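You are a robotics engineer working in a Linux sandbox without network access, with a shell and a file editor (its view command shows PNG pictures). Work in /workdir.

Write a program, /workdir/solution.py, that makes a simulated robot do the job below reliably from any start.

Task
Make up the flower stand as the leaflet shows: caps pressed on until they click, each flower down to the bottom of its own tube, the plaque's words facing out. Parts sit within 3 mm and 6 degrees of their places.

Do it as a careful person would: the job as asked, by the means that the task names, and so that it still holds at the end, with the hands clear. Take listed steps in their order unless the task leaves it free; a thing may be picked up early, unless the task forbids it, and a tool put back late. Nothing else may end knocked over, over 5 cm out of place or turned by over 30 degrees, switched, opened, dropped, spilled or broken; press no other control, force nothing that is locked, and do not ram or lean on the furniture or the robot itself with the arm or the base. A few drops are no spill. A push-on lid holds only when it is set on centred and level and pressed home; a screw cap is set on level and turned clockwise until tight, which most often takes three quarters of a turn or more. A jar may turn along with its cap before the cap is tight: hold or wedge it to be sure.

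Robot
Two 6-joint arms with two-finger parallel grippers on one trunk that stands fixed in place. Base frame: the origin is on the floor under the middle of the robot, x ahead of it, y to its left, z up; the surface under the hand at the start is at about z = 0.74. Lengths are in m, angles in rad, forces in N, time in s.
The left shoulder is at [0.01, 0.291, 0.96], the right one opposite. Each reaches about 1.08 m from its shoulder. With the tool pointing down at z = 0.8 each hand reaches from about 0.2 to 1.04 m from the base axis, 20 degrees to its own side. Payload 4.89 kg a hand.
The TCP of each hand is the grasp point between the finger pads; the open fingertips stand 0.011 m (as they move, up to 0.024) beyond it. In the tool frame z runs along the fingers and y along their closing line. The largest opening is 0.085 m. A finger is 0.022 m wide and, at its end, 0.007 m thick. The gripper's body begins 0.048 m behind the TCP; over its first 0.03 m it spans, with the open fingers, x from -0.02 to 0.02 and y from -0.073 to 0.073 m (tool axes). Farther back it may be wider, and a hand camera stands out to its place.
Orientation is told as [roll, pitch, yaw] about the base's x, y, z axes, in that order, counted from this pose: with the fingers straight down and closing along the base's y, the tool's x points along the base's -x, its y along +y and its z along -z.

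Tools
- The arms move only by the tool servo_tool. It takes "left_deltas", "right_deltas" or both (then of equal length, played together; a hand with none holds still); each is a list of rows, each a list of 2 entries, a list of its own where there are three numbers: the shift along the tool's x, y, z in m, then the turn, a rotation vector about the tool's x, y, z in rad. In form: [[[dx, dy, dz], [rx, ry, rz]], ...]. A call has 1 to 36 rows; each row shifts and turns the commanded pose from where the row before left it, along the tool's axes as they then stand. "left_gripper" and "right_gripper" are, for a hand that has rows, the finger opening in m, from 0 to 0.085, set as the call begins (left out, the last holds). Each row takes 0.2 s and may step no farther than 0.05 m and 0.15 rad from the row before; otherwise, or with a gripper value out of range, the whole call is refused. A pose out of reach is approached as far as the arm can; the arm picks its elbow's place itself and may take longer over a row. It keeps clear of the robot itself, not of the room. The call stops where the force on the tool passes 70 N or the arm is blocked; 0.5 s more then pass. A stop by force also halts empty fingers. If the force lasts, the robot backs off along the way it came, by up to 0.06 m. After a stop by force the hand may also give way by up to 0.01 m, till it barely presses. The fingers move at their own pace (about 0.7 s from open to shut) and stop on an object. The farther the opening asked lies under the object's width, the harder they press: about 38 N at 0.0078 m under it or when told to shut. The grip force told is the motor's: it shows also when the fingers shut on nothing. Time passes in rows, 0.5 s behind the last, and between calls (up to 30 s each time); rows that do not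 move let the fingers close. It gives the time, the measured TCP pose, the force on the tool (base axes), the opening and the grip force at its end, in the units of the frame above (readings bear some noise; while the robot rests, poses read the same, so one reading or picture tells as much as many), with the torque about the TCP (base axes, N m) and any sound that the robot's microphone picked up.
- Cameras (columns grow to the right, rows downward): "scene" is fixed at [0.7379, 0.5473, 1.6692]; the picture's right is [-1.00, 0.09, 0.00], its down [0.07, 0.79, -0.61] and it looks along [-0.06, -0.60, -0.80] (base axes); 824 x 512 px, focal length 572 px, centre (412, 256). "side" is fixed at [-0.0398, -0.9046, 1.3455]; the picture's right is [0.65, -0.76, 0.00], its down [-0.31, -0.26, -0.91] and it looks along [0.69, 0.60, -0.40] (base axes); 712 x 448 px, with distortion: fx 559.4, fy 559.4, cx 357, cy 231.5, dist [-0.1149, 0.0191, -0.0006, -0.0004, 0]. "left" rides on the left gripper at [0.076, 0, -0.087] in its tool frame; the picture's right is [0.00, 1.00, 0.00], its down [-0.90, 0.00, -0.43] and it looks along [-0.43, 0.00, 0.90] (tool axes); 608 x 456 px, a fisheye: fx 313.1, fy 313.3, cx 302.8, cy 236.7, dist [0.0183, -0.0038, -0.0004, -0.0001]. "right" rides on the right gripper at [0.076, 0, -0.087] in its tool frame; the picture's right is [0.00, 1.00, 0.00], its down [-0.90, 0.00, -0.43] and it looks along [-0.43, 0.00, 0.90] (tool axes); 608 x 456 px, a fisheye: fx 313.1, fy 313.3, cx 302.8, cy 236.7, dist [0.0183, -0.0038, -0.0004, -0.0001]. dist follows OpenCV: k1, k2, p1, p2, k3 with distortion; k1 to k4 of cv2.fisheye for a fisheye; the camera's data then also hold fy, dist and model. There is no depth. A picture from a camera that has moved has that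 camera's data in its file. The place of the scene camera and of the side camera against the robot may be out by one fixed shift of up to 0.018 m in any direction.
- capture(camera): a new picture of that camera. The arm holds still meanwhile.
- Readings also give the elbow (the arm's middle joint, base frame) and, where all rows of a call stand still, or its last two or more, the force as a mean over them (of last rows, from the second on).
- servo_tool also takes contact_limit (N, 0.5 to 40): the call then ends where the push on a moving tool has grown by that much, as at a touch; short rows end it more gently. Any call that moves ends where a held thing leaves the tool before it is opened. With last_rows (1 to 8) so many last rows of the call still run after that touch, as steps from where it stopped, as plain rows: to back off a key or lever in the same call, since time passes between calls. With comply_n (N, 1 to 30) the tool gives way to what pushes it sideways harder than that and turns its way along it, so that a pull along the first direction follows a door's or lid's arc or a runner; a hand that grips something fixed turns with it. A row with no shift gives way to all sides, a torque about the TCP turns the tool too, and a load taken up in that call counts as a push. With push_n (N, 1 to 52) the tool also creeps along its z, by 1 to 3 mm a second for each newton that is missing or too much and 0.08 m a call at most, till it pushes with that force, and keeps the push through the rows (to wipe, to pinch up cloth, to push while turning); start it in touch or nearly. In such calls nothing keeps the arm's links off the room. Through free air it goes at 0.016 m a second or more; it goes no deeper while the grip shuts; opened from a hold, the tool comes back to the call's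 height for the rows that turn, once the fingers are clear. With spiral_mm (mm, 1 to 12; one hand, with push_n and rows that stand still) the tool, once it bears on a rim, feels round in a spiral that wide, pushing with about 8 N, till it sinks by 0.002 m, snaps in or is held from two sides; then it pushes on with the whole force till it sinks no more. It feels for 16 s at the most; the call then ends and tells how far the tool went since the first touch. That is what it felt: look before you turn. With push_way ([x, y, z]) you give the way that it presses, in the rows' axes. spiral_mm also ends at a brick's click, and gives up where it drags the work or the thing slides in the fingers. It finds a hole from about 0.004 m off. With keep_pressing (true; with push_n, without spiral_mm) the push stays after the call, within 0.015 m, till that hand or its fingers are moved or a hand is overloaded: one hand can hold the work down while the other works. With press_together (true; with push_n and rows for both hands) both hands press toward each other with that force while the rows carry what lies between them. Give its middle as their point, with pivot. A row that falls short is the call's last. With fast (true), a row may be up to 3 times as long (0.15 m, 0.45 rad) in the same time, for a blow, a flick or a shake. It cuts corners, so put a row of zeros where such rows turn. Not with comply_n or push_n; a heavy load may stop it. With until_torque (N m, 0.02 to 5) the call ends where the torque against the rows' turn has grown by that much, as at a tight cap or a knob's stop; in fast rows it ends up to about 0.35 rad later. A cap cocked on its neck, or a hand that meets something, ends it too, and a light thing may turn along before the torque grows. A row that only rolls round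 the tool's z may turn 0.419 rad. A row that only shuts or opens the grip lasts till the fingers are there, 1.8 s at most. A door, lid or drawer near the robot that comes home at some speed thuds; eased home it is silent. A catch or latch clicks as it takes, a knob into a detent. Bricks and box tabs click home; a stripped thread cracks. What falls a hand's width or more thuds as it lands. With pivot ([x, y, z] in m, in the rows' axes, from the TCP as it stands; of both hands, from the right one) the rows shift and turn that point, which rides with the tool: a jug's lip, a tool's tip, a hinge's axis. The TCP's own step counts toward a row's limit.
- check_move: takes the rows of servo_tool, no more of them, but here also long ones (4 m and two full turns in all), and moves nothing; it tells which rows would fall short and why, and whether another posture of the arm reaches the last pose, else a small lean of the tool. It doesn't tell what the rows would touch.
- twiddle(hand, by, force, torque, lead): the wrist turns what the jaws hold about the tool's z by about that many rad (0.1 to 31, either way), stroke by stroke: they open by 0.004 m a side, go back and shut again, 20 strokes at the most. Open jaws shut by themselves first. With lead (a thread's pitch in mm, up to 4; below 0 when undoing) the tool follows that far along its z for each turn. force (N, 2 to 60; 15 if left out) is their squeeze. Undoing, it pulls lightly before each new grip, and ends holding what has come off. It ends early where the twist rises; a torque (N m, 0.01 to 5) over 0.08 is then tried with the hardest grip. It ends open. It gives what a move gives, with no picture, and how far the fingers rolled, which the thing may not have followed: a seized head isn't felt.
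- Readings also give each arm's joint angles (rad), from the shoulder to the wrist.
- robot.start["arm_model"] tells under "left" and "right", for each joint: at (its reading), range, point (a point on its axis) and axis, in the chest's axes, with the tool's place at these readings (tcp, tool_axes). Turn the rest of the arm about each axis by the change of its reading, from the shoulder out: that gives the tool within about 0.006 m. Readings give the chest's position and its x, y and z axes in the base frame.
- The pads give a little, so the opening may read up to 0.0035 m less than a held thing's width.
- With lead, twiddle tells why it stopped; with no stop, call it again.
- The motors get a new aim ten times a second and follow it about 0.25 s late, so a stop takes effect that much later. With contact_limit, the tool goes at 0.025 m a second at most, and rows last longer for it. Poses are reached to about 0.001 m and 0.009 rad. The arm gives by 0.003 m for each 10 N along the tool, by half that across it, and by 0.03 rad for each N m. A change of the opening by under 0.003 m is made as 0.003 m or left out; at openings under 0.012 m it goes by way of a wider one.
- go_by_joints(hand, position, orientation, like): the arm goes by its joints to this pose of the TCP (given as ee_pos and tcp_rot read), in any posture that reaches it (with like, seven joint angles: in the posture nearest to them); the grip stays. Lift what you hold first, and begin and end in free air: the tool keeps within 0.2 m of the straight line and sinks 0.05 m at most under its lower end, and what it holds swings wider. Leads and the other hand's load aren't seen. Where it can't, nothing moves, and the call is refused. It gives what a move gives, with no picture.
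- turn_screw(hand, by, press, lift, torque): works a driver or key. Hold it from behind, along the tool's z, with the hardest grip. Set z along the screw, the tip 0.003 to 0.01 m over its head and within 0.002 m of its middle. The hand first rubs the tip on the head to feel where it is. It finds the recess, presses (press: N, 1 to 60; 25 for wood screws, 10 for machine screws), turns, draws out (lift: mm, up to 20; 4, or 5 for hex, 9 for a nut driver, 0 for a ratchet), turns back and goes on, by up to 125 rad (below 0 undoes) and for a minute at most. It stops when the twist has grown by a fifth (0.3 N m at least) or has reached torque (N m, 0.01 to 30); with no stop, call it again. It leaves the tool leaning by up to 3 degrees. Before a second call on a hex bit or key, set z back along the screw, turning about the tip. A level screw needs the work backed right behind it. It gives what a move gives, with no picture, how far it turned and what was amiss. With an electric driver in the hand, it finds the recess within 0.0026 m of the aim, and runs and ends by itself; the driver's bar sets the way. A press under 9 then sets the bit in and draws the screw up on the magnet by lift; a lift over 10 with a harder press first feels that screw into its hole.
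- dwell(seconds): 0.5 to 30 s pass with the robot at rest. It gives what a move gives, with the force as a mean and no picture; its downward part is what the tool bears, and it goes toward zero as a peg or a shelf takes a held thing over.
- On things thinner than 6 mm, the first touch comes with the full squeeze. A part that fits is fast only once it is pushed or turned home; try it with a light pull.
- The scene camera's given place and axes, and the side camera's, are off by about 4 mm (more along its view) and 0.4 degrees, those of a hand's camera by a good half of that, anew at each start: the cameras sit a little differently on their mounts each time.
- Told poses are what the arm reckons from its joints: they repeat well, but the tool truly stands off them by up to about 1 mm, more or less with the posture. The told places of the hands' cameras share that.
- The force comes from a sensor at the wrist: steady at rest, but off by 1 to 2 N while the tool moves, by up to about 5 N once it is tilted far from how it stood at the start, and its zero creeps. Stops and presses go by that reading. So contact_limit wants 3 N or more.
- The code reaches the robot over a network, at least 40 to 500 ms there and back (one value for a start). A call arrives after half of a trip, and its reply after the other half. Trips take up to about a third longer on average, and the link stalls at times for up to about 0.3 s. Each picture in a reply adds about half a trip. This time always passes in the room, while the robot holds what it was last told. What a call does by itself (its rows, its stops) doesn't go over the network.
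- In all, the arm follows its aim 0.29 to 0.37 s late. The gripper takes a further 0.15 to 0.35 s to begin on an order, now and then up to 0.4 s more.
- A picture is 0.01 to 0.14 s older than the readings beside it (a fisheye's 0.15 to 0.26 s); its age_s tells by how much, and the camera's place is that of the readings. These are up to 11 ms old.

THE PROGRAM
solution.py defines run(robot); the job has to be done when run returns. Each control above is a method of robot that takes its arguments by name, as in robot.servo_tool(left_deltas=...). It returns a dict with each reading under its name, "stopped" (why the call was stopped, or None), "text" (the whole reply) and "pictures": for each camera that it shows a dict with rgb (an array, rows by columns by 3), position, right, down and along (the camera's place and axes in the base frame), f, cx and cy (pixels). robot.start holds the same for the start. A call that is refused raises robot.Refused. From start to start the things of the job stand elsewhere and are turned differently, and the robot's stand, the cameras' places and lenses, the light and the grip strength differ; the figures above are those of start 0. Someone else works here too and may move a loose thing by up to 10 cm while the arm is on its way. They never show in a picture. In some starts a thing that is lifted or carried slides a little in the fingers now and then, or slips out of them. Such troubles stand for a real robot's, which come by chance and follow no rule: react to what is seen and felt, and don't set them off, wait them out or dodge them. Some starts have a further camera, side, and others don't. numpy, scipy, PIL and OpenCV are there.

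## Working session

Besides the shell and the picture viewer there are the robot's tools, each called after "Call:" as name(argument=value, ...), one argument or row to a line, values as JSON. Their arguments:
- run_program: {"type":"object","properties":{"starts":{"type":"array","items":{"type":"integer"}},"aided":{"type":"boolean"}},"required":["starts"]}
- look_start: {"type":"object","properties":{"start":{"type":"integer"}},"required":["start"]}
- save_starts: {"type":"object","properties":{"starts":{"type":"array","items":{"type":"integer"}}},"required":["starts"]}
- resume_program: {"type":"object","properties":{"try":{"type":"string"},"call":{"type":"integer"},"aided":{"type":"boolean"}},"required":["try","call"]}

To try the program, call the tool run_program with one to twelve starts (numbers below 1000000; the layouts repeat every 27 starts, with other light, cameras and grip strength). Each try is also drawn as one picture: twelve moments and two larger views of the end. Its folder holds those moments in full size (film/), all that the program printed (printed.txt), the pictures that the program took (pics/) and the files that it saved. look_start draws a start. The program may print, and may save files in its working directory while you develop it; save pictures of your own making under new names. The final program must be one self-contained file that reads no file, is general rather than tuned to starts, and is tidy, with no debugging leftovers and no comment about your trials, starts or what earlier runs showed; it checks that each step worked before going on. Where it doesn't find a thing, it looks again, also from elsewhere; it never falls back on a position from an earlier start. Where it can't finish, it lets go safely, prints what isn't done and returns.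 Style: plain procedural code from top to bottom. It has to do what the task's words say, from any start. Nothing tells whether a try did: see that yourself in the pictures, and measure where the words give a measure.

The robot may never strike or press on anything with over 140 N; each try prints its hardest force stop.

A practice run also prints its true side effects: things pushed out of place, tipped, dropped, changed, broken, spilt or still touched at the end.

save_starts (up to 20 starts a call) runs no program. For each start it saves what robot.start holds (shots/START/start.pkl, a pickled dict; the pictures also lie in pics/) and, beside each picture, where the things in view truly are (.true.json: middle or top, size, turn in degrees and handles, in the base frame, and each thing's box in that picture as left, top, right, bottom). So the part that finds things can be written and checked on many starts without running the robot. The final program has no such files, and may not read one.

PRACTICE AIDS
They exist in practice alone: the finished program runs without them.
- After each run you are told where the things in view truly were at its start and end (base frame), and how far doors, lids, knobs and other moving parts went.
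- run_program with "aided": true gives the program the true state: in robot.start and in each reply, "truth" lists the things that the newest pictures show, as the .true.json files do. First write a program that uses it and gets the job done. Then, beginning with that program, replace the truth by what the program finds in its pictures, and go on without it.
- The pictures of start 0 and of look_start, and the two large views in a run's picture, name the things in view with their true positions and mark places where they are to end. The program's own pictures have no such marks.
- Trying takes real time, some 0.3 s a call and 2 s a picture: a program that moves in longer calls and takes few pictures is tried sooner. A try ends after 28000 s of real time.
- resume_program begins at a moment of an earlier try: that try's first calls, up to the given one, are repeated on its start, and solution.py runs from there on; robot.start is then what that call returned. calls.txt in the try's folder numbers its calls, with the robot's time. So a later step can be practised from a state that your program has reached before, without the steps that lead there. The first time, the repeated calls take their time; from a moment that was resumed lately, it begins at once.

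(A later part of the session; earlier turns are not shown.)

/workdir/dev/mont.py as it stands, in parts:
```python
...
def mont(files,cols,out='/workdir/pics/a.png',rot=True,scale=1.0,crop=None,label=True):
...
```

```bash
cd /workdir; ls; ls dev runs; cat dev/kin.py
```

```text
dev
pics
runs
shots
solution.py
start0
truth.py
dev:
base.py
cal1.py
cam.py
collect.py
exp1.py
exp2.py
fit.py
kin.py
m1.py
mont.py

runs:
003_start1
004_start0
005_start0
006_start0
007_start0
007_start11
008_start1
009_start3
010_start14
010_start16
010_start17
010_start20
010_start24
010_start25
010_start26
010_start27
010_start5
010_start9
import math

import cv2
import numpy as np
from scipy import ndimage
from scipy.spatial.transform import Rotation

HANDS = ('left', 'right')
SIDE = {'left': 1.0, 'right': -1.0}
UP = np.array([0.0, 0.0, 1.0])
DOWNWARD = np.diag([-1.0, 1.0, -1.0, 1.0])
STILL = [[0.0, 0.0, 0.0], [0.0, 0.0, 0.0]]
S = {}


def shift(x=0.0, y=0.0, z=0.0):
    T = np.eye(4)
    T[:3, 3] = x, y, z
    return T


def turn(x=0.0, y=0.0, z=0.0):
    T = np.eye(4)
    T[:3, :3] = Rotation.from_rotvec([x, y, z]).as_matrix()
    return T


def inv(T):
    out = np.eye(4)
    out[:3, :3] = T[:3, :3].T
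    out[:3, 3] = -T[:3, :3].T @ T[:3, 3]
    return out


def apply(T, points):
    return np.asarray(points, float) @ T[:3, :3].T + T[:3, 3]


def rotvec(T):
    return Rotation.from_matrix(T[:3, :3]).as_rotvec()


def unit(v):
    v = np.asarray(v, float)
    return v / (np.linalg.norm(v, axis=-1, keepdims=True) + 1e-12)


def wrap(a):
    return (a + np.pi) % (2 * np.pi) - np.pi


def tool_pose(p, yaw=0.0, lean=0.0):
    """Tool pose at p. With lean > 0 the fingers point that far towards the heading yaw."""
    return shift(*p) @ turn(z=yaw) @ turn(y=-lean) @ DOWNWARD


def arm_solution(hand, T):
    """Joint angles, spare reach and wrist points of the arm at a tool pose."""
    side = SIDE[hand]
    z = T[:3, 2]
    root = np.array([0.06, 0.42 * side, 0.96])
    w = T[:3, 3] - 0.242 * z - root
    radius = max(math.hypot(w[0], w[1]), 0.14)
    heading = math.atan2(w[1], w[0]) + side * math.asin(0.134 / radius)
    u = np.array([math.cos(heading), math.sin(heading), 0.0])
    n = np.array([-u[1], u[0], 0.0])
    a = unit(np.cross(z, n))
    wrist = w - 0.1 * a
    r, h = wrist @ u, wrist[2]
    d = math.hypot(r, h)
    elbow = math.acos(np.clip((d * d - 0.425 ** 2 - 0.392 ** 2) / (2 * 0.425 * 0.392), -1, 1))
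    shoulder = math.atan2(r, h) - math.atan2(0.392 * math.sin(elbow), 0.425 + 0.392 * math.cos(elbow))
    pitch = shoulder + elbow + math.atan2(a[2], a @ u)
    bend = math.acos(np.clip(side * (z @ n), -1, 1))
    roll = math.atan2(a @ T[:3, 1], -a @ T[:3, 0])
    return np.array([heading, shoulder, elbow, pitch, bend, roll]), 0.817 - d, (root + wrist, root + w, u, n)


def rows_between(A, B, step=0.045, swing=0.13):
    D = inv(A) @ B
    n = max(1, math.ceil(max(np.linalg.norm(D[:3, 3]) / step, np.linalg.norm(rotvec(D)) / swing) - 1e-6))
    return [A @ shift(*D[:3, 3] * k / n) @ turn(*rotvec(D) * k / n) for k in range(1, n + 1)]


def measured(hand):
    r = S['reading']
    T = shift(*r[hand + '_ee_pos'])
    T[:3, :3] = Rotation.from_euler('xyz', r[hand + '_tcp_rot']).as_matrix()
    return T @ DOWNWARD


def play(paths, grips=None, **options):
    length = max(len(p) for p in paths.values())
    for first in range(0, length, 36):
        call = {}
        for hand, path in paths.items():
            rows = []
            for k in range(first, min(first + 36, length)):
                B = path[min(k, len(path) - 1)]
                D = inv(S['aim'][hand]) @ B
                rows.append([D[:3, 3].tolist(), rotvec(D).tolist()])
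                S['aim'][hand] = B
            call[hand + '_deltas'] = rows
            if grips and hand in grips: call[hand + '_gripper'] = grips[hand]
        S['reading'] = S['robot'].servo_tool(**call, **options)
        if S['reading']['stopped']:
            print('stopped', S['reading']['stopped'])
            for hand in paths: S['aim'][hand] = measured(hand)
            break
    return S['reading']


def line(hand, T, step=0.045, grip=None, rest=0, **options):
    return play({hand: rows_between(S['aim'][hand], T, step) + [T] * rest}, None if grip is None else {hand: grip}, **options)


def begin(robot):
    S.update(robot=robot, reading=robot.start)
    S['aim'] = {h: measured(h) for h in HANDS}
```

```bash
cd /workdir; cat dev/fit.py dev/cam.py dev/mont.py dev/collect.py truth.py
```

```text
from kin import *
from scipy.optimize import least_squares
MOUNT = np.array([[0, -0.9028, -0.43, 0.0757], [1, 0, 0, 0], [0, -0.43, 0.9028, -0.0875], [0, 0, 0, 1.0]])

def small(v): return shift(*v[:3]) @ turn(*v[3:6])

def lens(c, p):
    r = np.hypot(p[..., 0], p[..., 1]) + 1e-12
    t = np.arctan2(r, p[..., 2]); k = c['dist']; t2 = t * t
    s = t * (1 + t2 * (k[0] + t2 * (k[1] + t2 * (k[2] + t2 * k[3])))) / r
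    return np.stack([c['cx'] + c['f'] * p[..., 0] * s, c['cy'] + c['fy'] * p[..., 1] * s], -1)

def told(c):
    C = shift(*c['position']); U,_,V=np.linalg.svd(np.array([c['right'], c['down'], c['along']]).T); C[:3, :3] = U@V
    return C

def ring(x, y, z, r, n=28):
    a = np.arange(n) * 2 * np.pi / n
    out = np.stack([np.cos(a), np.sin(a), 0 * a], 1)
    return np.hstack([[x, y, z] + r * out, np.cross(UP, out), out])

def seg(a, b, out, n):
    a, b = np.array(a, float), np.array(b, float)
    t = np.linspace(0.12, 0.88, n)[:, None]
    return np.hstack([a + t * (b - a), np.tile(unit(b - a), (n, 1)), np.tile(out, (n, 1))])

def oblong(x, y, z, w, h, pitch=0.003):
    c = [(x - w / 2, y - h / 2, z), (x + w / 2, y - h / 2, z), (x + w / 2, y + h / 2, z), (x - w / 2, y + h / 2, z)]
    outs = [(0, -1, 0), (1, 0, 0), (0, 1, 0), (-1, 0, 0)]
    return np.vstack([seg(c[i], c[(i + 1) % 4], outs[i], max(2, int((w, h)[i % 2] / pitch))) for i in range(4)])

def sample(img, uv):
    sh=uv.shape[:-1]; uv = uv.reshape(-1,uv.shape[-2],2).astype(np.float32)
    return ndimage.map_coordinates(img,[uv[...,1],uv[...,0]],order=1,mode='nearest').reshape(sh)

def find_edges(c, img, T, model, reach):
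    p = apply(T, model[:, :3]); uv = lens(c, p)
    t = unit(lens(c, p + 1e-4 * model[:, 3:6] @ T[:3, :3].T) - uv)
    n = np.stack([t[:, 1], -t[:, 0]], 1)
    o = lens(c, p + 1e-4 * model[:, 6:9] @ T[:3, :3].T) - uv
    n *= np.sign(np.sum(n * o, 1))[:, None]
    s = np.arange(-reach - 1.5, reach + 1.6, 0.25)
    prof = sum(sample(img, uv[:, None] + s[None, :, None] * n[:, None] + k * t[:, None]) for k in (-1, 0, 1)) / 3
    g = ndimage.gaussian_filter1d(prof, 3, axis=1, order=1)[:, 5:-5] * 4; s = s[5:-5]
    i = np.clip(g.argmax(1), 1, len(s) - 2); k = np.arange(len(i))
    a, b, d = g[k, i - 1], g[k, i], g[k, i + 1]
    off = s[i] + 0.25 * np.clip(0.5 * (a - d) / np.minimum(a - 2 * b + d, -1e-9), -1, 1)
    ok = (b > 2) & (b >= a) & (b >= d) & (uv[:,0]>8)&(uv[:,0]<600)&(uv[:,1]>8)&(uv[:,1]<448)&((uv[:,1]<275)|(abs(uv[:,0]-304)<95))
    return ok, uv + off[:, None] * n, n
import numpy as np, cv2, json, pickle
def load(path):
    c=json.load(open(path[:-4]+'.json')); c['rgb']=cv2.imread(path)[:,:,::-1].copy()
    for k in('position','right','down','along'): c[k]=np.array(c[k],float)
    return c
def start(s): return pickle.load(open(f'/workdir/shots/{s}/start.pkl','rb'))
def project(c,P):
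    P=np.asarray(P,float); d=P-c['position']
    x,y,z=d@c['right'],d@c['down'],d@c['along']
    fy=c.get('fy',c['f'])
    if c.get('model')=='fisheye':
        r=np.hypot(x,y)+1e-12; t=np.arctan2(r,z); k=c['dist']; t2=t*t
        s=t*(1+t2*(k[0]+t2*(k[1]+t2*(k[2]+t2*k[3]))))/r
        u,v=x*s,y*s
    else:
        u,v=x/z,y/z
        if c.get('model')=='radial':
            k=c['dist']; r2=u*u+v*v; g=1+r2*(k[0]+r2*(k[1]+r2*k[4]))
            u,v=u*g+2*k[2]*u*v+k[3]*(r2+2*u*u),v*g+k[2]*(r2+2*v*v)+2*k[3]*u*v
    return np.stack([c['cx']+c['f']*u,c['cy']+fy*v],-1)
def rays(c,uv):
    uv=np.asarray(uv,float); fy=c.get('fy',c['f'])
    x=(uv[...,0]-c['cx'])/c['f']; y=(uv[...,1]-c['cy'])/fy
    if c.get('model')=='fisheye':
        k=c['dist']; r=np.hypot(x,y)+1e-12; t=r.copy()
        for _ in range(6):
            t2=t*t; t=r/(1+t2*(k[0]+t2*(k[1]+t2*(k[2]+t2*k[3]))))
        x,y,z=x/r*np.sin(t),y/r*np.sin(t),np.cos(t)
    else:
        if c.get('model')=='radial':
            k=c['dist']; x0,y0=x.copy(),y.copy()
            for _ in range(10):
                r2=x*x+y*y; g=1+r2*(k[0]+r2*(k[1]+r2*k[4]))
                x,y=(x0-2*k[2]*x*y-k[3]*(r2+2*x*x))/g,(y0-k[2]*(r2+2*y*y)-2*k[3]*x*y)/g
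        z=np.ones_like(x)
    d=x[...,None]*c['right']+y[...,None]*c['down']+z[...,None]*c['along']
    return d/np.linalg.norm(d,axis=-1,keepdims=True)
def onplane(c,uv,z):
    d=rays(c,uv); return c['position']+d*((z-c['position'][2])/d[...,2])[...,None]
def warp(c,origin,ex,ey,w,h,interp=cv2.INTER_CUBIC):
    j,i=np.meshgrid(np.arange(w),np.arange(h))
    P=np.asarray(origin)+j[...,None]*np.asarray(ex)+i[...,None]*np.asarray(ey)
    uv=project(c,P).astype(np.float32)
    return cv2.remap(c['rgb'],uv[...,0],uv[...,1],interp)
import cv2,glob,numpy as np,sys
def mont(files,cols,out='/workdir/pics/a.png',rot=True,scale=1.0,crop=None,label=True):
    ims=[]
    for x in files:
        im=cv2.imread(x) if isinstance(x,str) else x
        if crop: im=im[crop[1]:crop[3],crop[0]:crop[2]]
        if rot: im=cv2.rotate(im,cv2.ROTATE_180)
        if scale!=1: im=cv2.resize(im,None,fx=scale,fy=scale,interpolation=cv2.INTER_CUBIC if scale>1 else cv2.INTER_AREA)
        im=np.ascontiguousarray(im)
        if label and isinstance(x,str): cv2.putText(im,x.split('/')[-1][:-4],(5,18),0,0.6,(0,0,255),2)
        ims.append(im)
    H=max(i.shape[0] for i in ims);W=max(i.shape[1] for i in ims)
    ims=[cv2.copyMakeBorder(i,0,H-i.shape[0],0,W-i.shape[1],0) for i in ims]
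    while len(ims)%cols: ims.append(np.zeros_like(ims[0]))
    cv2.imwrite(out,np.vstack([np.hstack(ims[i:i+cols]) for i in range(0,len(ims),cols)]))
import pickle
LOG=[]
def snap(h,tag):
    c=S['robot'].capture(camera=h)['pictures'][h]
    r=S['reading']
    LOG.append(dict(tag=tag,hand=h,aim=S['aim'][h].copy(),tcp=measured(h),cam={k:v for k,v in c.items() if k!='rgb'},q=r[h+'_joint angles'],w=r[h+'_gripper_width']))
def run(robot):
    begin(robot)
    z=1.07
    L=[((0.44,0.46,z),0,0),((0.65,0.48,z),0,0),((0.84,0.46,z),0,0.1),((0.81,0.17,z),0,0.1),((0.63,0.17,z),0,0),((0.44,0.15,z),0,0)]
    R=[((0.44,-0.15,z),0,0),((0.63,-0.12,z),0,0),((0.81,-0.16,z),0,0.1),((0.84,-0.50,z),0,0.1),((0.65,-0.50,z),0,0),((0.44,-0.48,z),0,0)]
    for a,b in zip(L,R):
        A,B=tool_pose(*a),tool_pose(*b)
        pa,pb=rows_between(S['aim']['left'],A),rows_between(S['aim']['right'],B)
        n=max(len(pa),len(pb))+2
        play({'left':pa+[A]*(n-len(pa)),'right':pb})
        snap('left','survey'); snap('right','survey')
    line('left',tool_pose((0.35,0.5,z)))
    for p,yaw,lean in [((0.9,-0.42,z),1.2,0.15)]:
        line('right',tool_pose(p,yaw,lean),rest=2); snap('right','survey')
    base=[t for t in robot.start['truth'] if 'base' in t['name']][0]
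    x,y,_=base['centre']
    for h in ('right','left'):
        s=SIDE[h]
        p=(x-0.01,y+0.02*s,0.93)
        line(h,tool_pose((p[0],p[1],1.0)))
        for yaw in (-1.7,0,1.7):
            if yaw>0: pass
            line(h,tool_pose(p,yaw),rest=2); snap(h,'cal'+h)
        line(h,tool_pose((x-0.04,y,1.0)))
        line(h,tool_pose((0.35,0.5*s,z)))
    pickle.dump((LOG,robot.start['truth']),open('log.pkl','wb'))
import json,glob
def truth(s):
    out=[]
    for f in sorted(glob.glob(f'/workdir/shots/{s}/pics/*.true.json')):
        for t in json.load(open(f))['things']:
            if not any(o['name']==t['name'] and o['centre']==t['centre'] for o in out): out.append(t)
    return sorted(out,key=lambda t:(t['name'],t['centre'][1]))
```

```bash
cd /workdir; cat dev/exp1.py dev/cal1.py
```

```text
def sweep(hand, A, B):
    ra, rb = arm_solution(hand, A)[0][5], arm_solution(hand, B)[0][5]
    axis = np.cross(A[:3, 2], B[:3, 2]); ang = math.atan2(np.linalg.norm(axis), A[:3, 2] @ B[:3, 2])
    dist = np.linalg.norm(B[:3, 3] - A[:3, 3])
    n = max(1, math.ceil(max(dist / 0.04, (ang + abs(rb - ra) + 2.5 * dist) / 0.13)))
    path = []
    for k in range(1, n + 1):
        T = turn(*unit(axis) * ang * k / n) @ A
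        T[:3, 3] = A[:3, 3] + (B[:3, 3] - A[:3, 3]) * k / n
        T = T @ turn(z=wrap(ra + (rb - ra) * k / n - arm_solution(hand, T)[0][5]))
        path += rows_between(path[-1] if path else A, T, 0.048, 0.145)
    return path
def at_z(T, z): return shift(z=z - T[2, 3]) @ T
def travel(h, T, z=0.98, grip=None):
    A = S['aim'][h]
    play({h: rows_between(A, at_z(A, z)) + sweep(h, at_z(A, z), at_z(T, z)) + rows_between(at_z(T, z), T) + [T]}, None if grip is None else {h: grip})
    D = inv(measured(h)) @ T
    if np.linalg.norm(D[:3, 3]) > 0.002 or np.linalg.norm(rotvec(D)) > 0.02: print('short', D[:3, 3], rotvec(D))
def rep(tag, h):
    r = S['reading']; extra = [l for l in r['text'].split('\n') if not l.startswith(('left', 'right', 'chest', 'time'))]
    print(tag, r['time'], r[h + '_ee_pos'], r[h + '_force'], r[h + '_moment'], r[h + '_gripper_width'], r[h + '_gripper_force'], extra)
def grip(h, w): play({h: [S['aim'][h]]}, {h: w})
def snap(h):
    r = S['robot'].capture(camera=h); c = r['pictures'][h]; c['gray'] = c['rgb'].astype(np.float32).mean(2); return c
BM = np.vstack([ring(k * 0.062, 0.008, 0, 0.0133) for k in (-1.5, -.5, .5, 1.5)] + [oblong(s * 0.137, 0.008, 0, 0.0107, 0.0307) for s in (-1, 1)] + [oblong(0, -0.03, 0, 0.0708, 0.0037)])
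def calibrate(h, B0):
    V = []
    for yaw in (-1.5, 0, 1.5):
        travel(h, tool_pose(B0[:3, 3] + [0, 0, 0.15], yaw), 0.98 if not V else 0.914); V.append(snap(h))
    chain = lambda x, c: inv(told(c) @ inv(MOUNT) @ small(x[:6]) @ MOUNT) @ B0 @ small([x[6], x[7], 0, 0, 0, x[8]])
    x = np.zeros(9)
    for reach in (8, 4, 2):
        obs = [find_edges(c, c['gray'], chain(x, c), BM, reach) for c in V]
        res = lambda x: np.concatenate([np.sum((lens(c, apply(chain(x, c), BM[o[0], :3])) - o[1][o[0]]) * o[2][o[0]], 1) for c, o in zip(V, obs)] + [[x[5] * 1000]])
        x = least_squares(res, x, loss='soft_l1', f_scale=0.3, x_scale=0.001).x
    off = (told(V[-1]) @ inv(MOUNT))[:3, 3] - measured(h)[:3, 3]
    print('cal', h, (x * 1e3).round(2), off)
    return shift(*-off) @ B0 @ small([x[6], x[7], 0, 0, 0, x[8]])
def pick(h, T, opening, close):
    travel(h, shift(z=0.05) @ T, grip=opening); line(h, T, 0.02, rest=1); grip(h, close); rep('gripped', h)
def put(h, T, above, spiral=3, push=10, opening=0.04):
    travel(h, shift(z=above) @ T); snap(h)
    line(h, shift(z=-0.006) @ T, 0.004, contact_limit=4); rep('contact', h)
    if measured(h)[2, 3] > T[2, 3] + 0.005:
        play({h: [S['aim'][h]] * 2}, push_n=push, spiral_mm=spiral); rep('spiral', h); S['aim'][h] = measured(h)
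        line(h, at_z(S['aim'][h], T[2, 3] - 0.006), 0.004, contact_limit=4); rep('contact2', h)
    S['aim'][h] = measured(h)
    if opening: grip(h, opening); line(h, shift(z=0.04) @ S['aim'][h]); snap(h)
def near(yaw, period, to=0.0): return to + (yaw - to + period / 2) % period - period / 2
def run(robot):
    begin(robot); tr = robot.start['truth']
    get = lambda n: [(np.array(t['centre']), math.radians(t['yaw'])) for t in tr if n in t['name']]
    p, yaw = get('base')[0]; B0 = shift(p[0], p[1], 0.764) @ turn(z=yaw); by = yaw + np.pi / 2
    park = lambda h: travel(h, tool_pose((0.35, 0.52 * SIDE[h], 1.05)), 1.05)
    park('right'); BL = calibrate('left', B0); by = rotvec(BL)[2] + np.pi / 2
    h = 'left'
    for (p, yaw), s in zip(get('post'), (-1, 1)):
        pick(h, tool_pose((p[0], p[1], 0.795), near(yaw + np.pi / 2, np.pi)), 0.05, 0.0)
        put(h, tool_pose(apply(BL, [0.137 * s, 0.008, 0.039]), by), 0.025)
    park('left'); h = 'right'; BR = calibrate(h, B0); by = rotvec(BR)[2] + np.pi / 2
    p, yaw = get('plaque')[0]
    pick(h, tool_pose((p[0], p[1], 0.802), yaw), 0.03, 0.0)
    put(h, tool_pose(apply(BR, [0, -0.03, 0.044]), by - np.pi / 2), 0.025, opening=0.02)
    p, yaw = get('rail')[0]
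    pick(h, tool_pose((p[0], p[1], 0.7645), near(yaw, np.pi, -np.pi / 2) ), 0.07, 0.0) if 0 else pick(h, tool_pose((p[0], p[1], 0.7645), near(yaw, np.pi, -np.pi / 2)), 0.07, 0.0)
    put(h, tool_pose(apply(BR, [0, 0.008, 0.052 + 0.0245]), by - np.pi / 2), 0.025, opening=0.06)
    park('right'); h = 'left'; by = rotvec(BL)[2] + np.pi / 2
    for (p, yaw), k in zip(get('water'), (-1.5, -.5, .5, 1.5)):
        pick(h, tool_pose((p[0], p[1], 0.855), yaw), 0.045, 0.0)
        put(h, tool_pose(apply(BL, [0.062 * k, 0.008, 0.107 - 0.012]), by - np.pi / 2), 0.09, opening=0.04)
    for (p, yaw), k in zip(get('cap'), (-1.5, -.5, .5, 1.5)):
        pick(h, tool_pose((p[0], p[1], 0.7655), 0), 0.05, 0.0)
        T = tool_pose(apply(BL, [0.062 * k, 0.008, 0.115 - 0.012 + 0.0255 - 0.008]), by - np.pi / 2)
        travel(h, shift(z=0.025) @ T); snap(h)
        line(h, shift(z=-0.01) @ T, 0.004, contact_limit=4); rep('contact', h); S['aim'][h] = measured(h)
        for f in (10, 20, 30, 40, 50):
            play({h: [S['aim'][h]] * 4}, push_n=f); rep('push%d' % f, h); S['aim'][h] = measured(h)
            if 'click' in S['reading']['text']: break
        grip(h, 0.05); line(h, shift(z=0.04) @ S['aim'][h]); snap(h)
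    park('left'); travel('right', tool_pose(B0[:3, 3] + [-0.1, 0, 0.16], 0, 0.6)); snap('right')
import sys; sys.path.insert(0,'/workdir/dev'); from fit import *
import pickle,glob
np.set_printoptions(suppress=True,precision=2,linewidth=200)
def getlog(run):
    LOG,tr=pickle.load(open(run+'/log.pkl','rb'))
    f=[x for x in sorted(glob.glob(run+'/pics/*.png')) if '/000' not in x]
    for l,x in zip(LOG,f): l['cam']['rgb']=cv2.imread(x)[:,:,::-1].copy()
    return LOG,tr
def basemodel(d):
    return np.vstack([ring(k*d[0],0.008,0,d[1]) for k in(-1.5,-.5,.5,1.5)]+[oblong(s*d[2],0.008,0,d[3],d[4]) for s in(-1,1)]+[oblong(0,d[5],0,d[6],d[7])])
D0=np.array([0.062,0.0133,0.137,0.0107,0.0306,-0.030,0.071,0.0038])
if __name__=='__main__':
 for run in sys.argv[1:]:
  LOG,tr=getlog(run); b=[t for t in tr if 'base' in t['name']][0]
  for h in HANDS:
   V=[l for l in LOG if l['hand']==h and l['tag']!='survey']
   B0=shift(b['centre'][0],b['centre'][1],0.764)@turn(z=np.radians(b['yaw']))
   for src in('cam','tcp'):
    def chain(x,l,i):
        T=told(l['cam'])@inv(MOUNT) if src=='cam' else l['tcp']
        return inv(T@small(x[:6])@MOUNT)@B0@small(x[6:12])
    x=np.zeros(12); M=basemodel(D0)
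    for reach in(8,4,2):
        obs=[find_edges(l['cam'],l['cam']['rgb'].astype(np.float32).mean(2),chain(x,l,i),M,reach) for i,l in enumerate(V)]
        def res(x): return np.concatenate([np.sum((lens(l['cam'],apply(chain(x,l,i),M[o[0],:3]))-o[1][o[0]])*o[2][o[0]],1) for i,(l,o) in enumerate(zip(V,obs))])
        r=least_squares(res,x,loss='soft_l1',f_scale=0.3,x_scale=0.001); x=r.x
    print(run[-8:],h,src,'mount',x[:6]*1e3,'base',x[6:]*1e3,'med',np.median(abs(r.fun)).round(3),len(r.fun))
    if src=='cam':
      for i,(l,o) in enumerate(zip(V,obs)):
        def res(y): return np.sum((lens(l['cam'],apply(chain(x,l,i)@small(y),M[o[0],:3]))-o[1][o[0]])*o[2][o[0]],1)
        r=least_squares(lambda y:res([y[0],y[1],y[2],0,0,y[3]]),np.zeros(4),loss='soft_l1',f_scale=0.3,x_scale=0.001)
        print('    view',r.x*1e3,np.median(abs(r.fun)).round(3),o[0].sum())
      def res(d): return np.concatenate([np.sum((lens(l['cam'],apply(chain(x,l,i),basemodel2(d)[o[0],:3]))-o[1][o[0]])*o[2][o[0]],1) for i,(l,o) in enumerate(zip(V,obs))])
      J=[(basemodel(D0+np.eye(8)[k]*1e-6)-M)/1e-6 for k in range(8)]
      basemodel2=lambda d:M+sum(J[k]*d[k] for k in range(8))
      print('    dims',(D0+least_squares(res,np.zeros(8),loss='soft_l1',f_scale=0.3,x_scale=0.001).x)*1e3)
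```

View /workdir/start0/pics/000_scene.png

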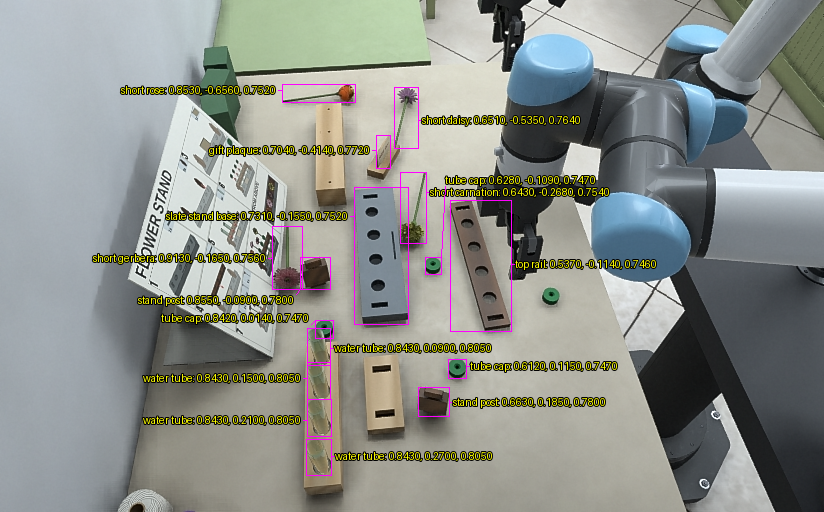

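```bash
cd /workdir; ls runs/010_start27 runs/010_start27/pics | head -60; python -c "
import sys,glob; sys.path.insert(0,'dev')
from mont import mont
f=[x for x in sorted(glob.glob('runs/010_start27/pics/*.png')) if '/000' not in x][:12]
o=[4,6,5,7, 2,8,9,3,0,10,11,1]
o=[4,6,5,7,2,8,3,9,0,10,1,11]
mont([f[i] for i in o],4,scale=0.75)
"
```

```text
runs/010_start27:
calls.txt
film
film.png
log.pkl
pics
printed.txt
solution.py

runs/010_start27/pics:
000_left.json
000_left.png
000_right.json
000_right.png
000_scene.json
000_scene.png
000_side.json
000_side.png
002_left.json
002_left.png
003_right.json
003_right.png
006_left.json
006_left.png
007_right.json
007_right.png
009_left.json
009_left.png
010_right.json
010_right.png
013_left.json
013_left.png
014_right.json
014_right.png
016_left.json
016_left.png
017_right.json
017_right.png
020_left.json
020_left.png
021_right.json
021_right.png
025_right.json
025_right.png
029_right.json
029_right.png
031_right.json
031_right.png
034_right.json
034_right.png
041_left.json
041_left.png
044_left.json
044_left.png
046_left.json
046_left.png
```

View /workdir/pics/a.png

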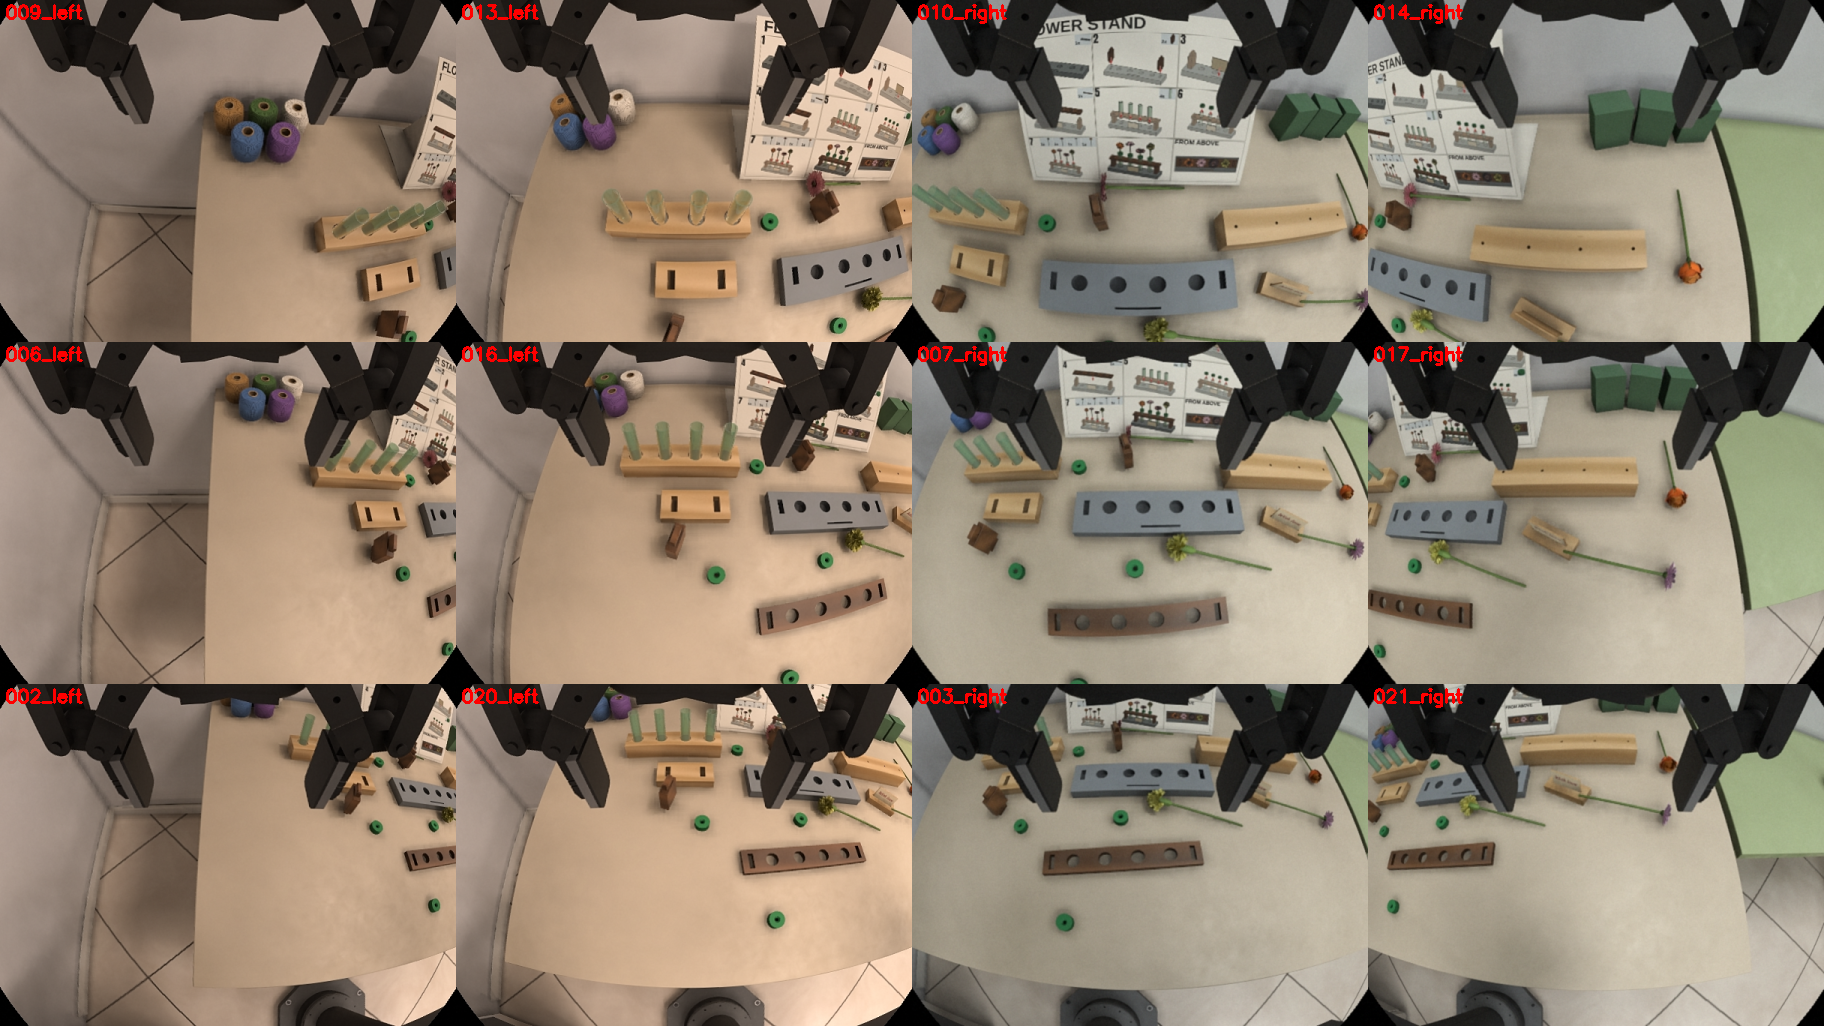

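```bash
cd /workdir; python -c "
import sys,glob; sys.path.insert(0,'dev')
from mont import mont
f=[x for x in sorted(glob.glob('runs/005_start0/pics/*.png')) if '/000' not in x]
print(len(f))
mont(f[:12],4,scale=0.8)
"
```

```text
15
```

View /workdir/pics/a.png

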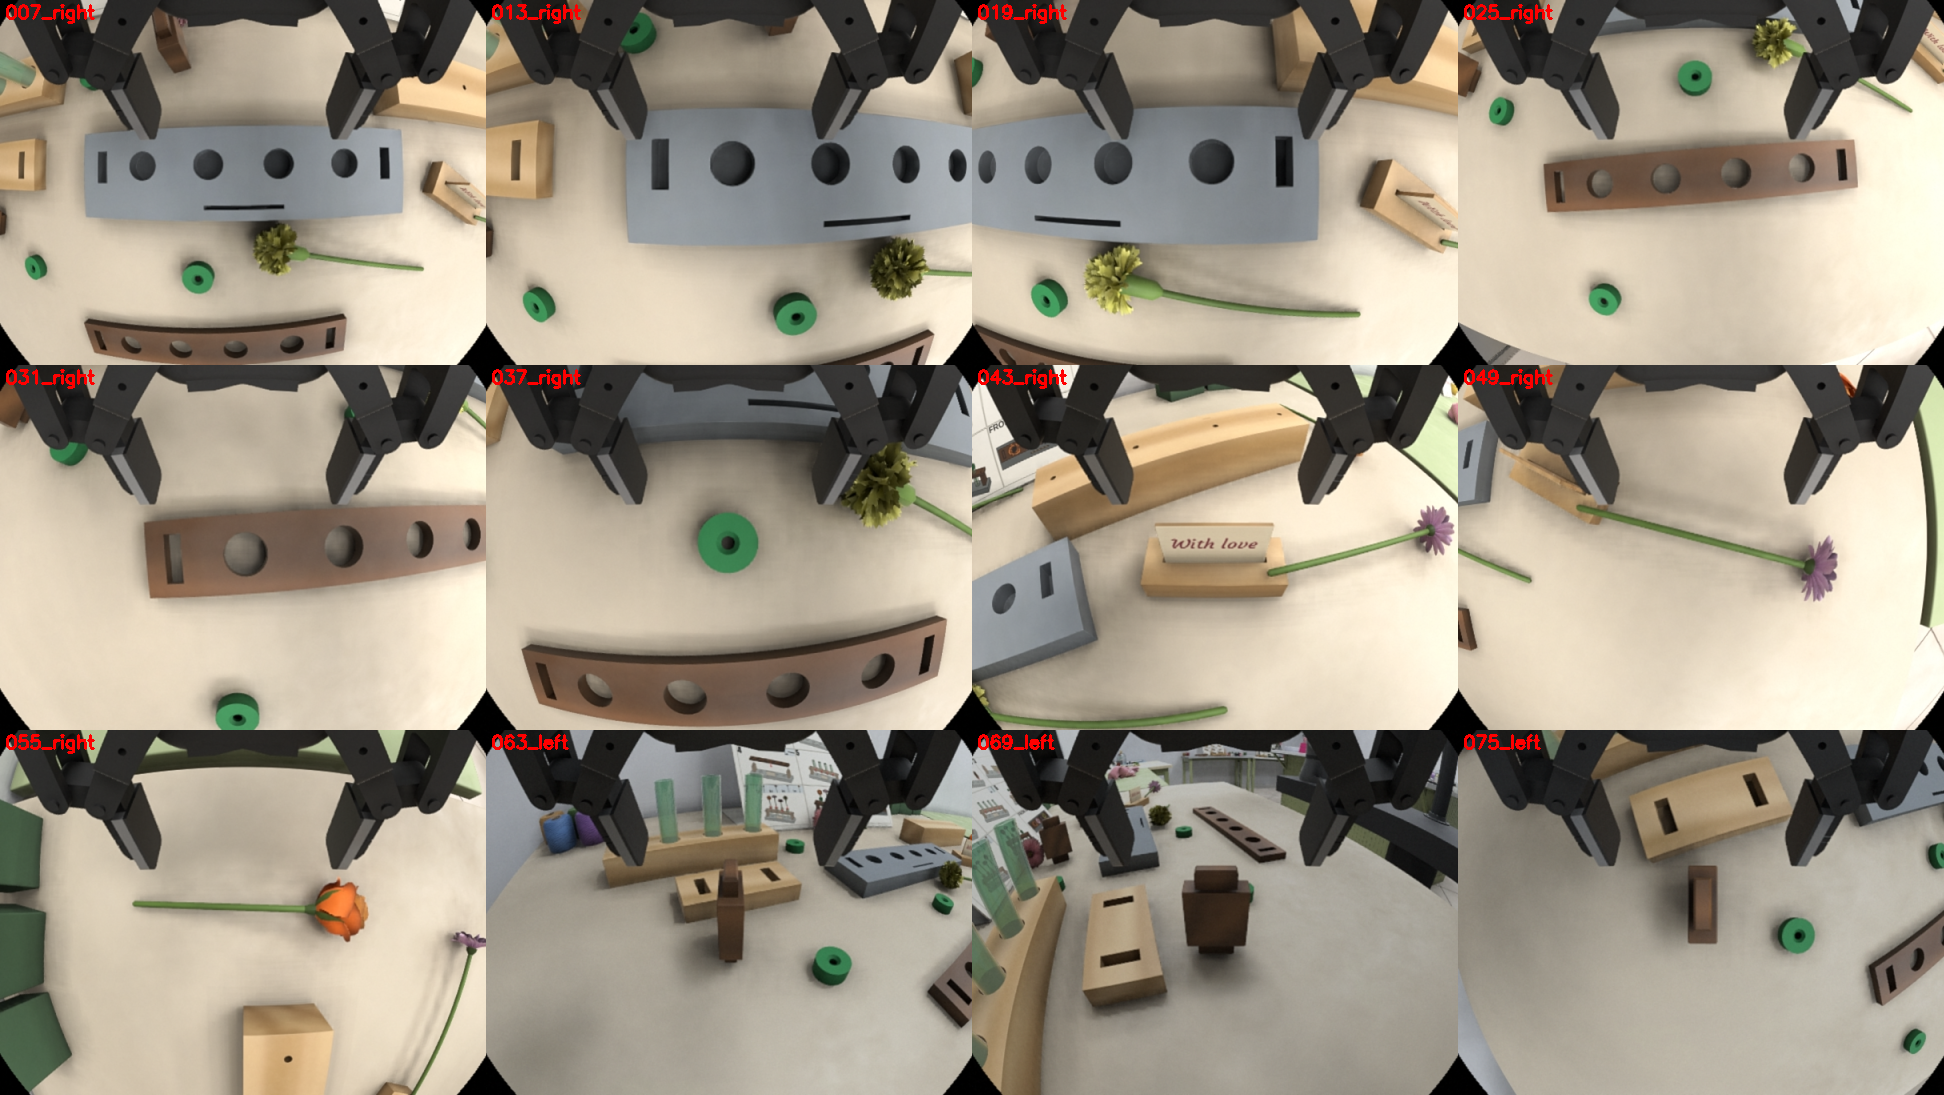

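```bash
cd /workdir; python -c "
import sys,glob; sys.path.insert(0,'dev')
from mont import mont
f=[x for x in sorted(glob.glob('runs/008_start1/pics/*.png')) if '/000' not in x]
print([x[-13:-4] for x in f])
mont([f[i] for i in (5,6,10,12,14,22)],3,scale=1.0)
"
```

```text
['/004_left', '/006_left', '/009_left', '/017_left', '/024_left', '/031_left', '/036_left', '041_right', '043_right', '046_right', '053_right', '060_right', '067_right', '071_right', '/080_left', '/088_left', '/094_left', '/101_left', '/107_left', '/114_left', '/120_left', '/127_left', '/133_left', '/142_left', '/148_left', '/158_left', '/164_left', '/173_left', '177_right']
```

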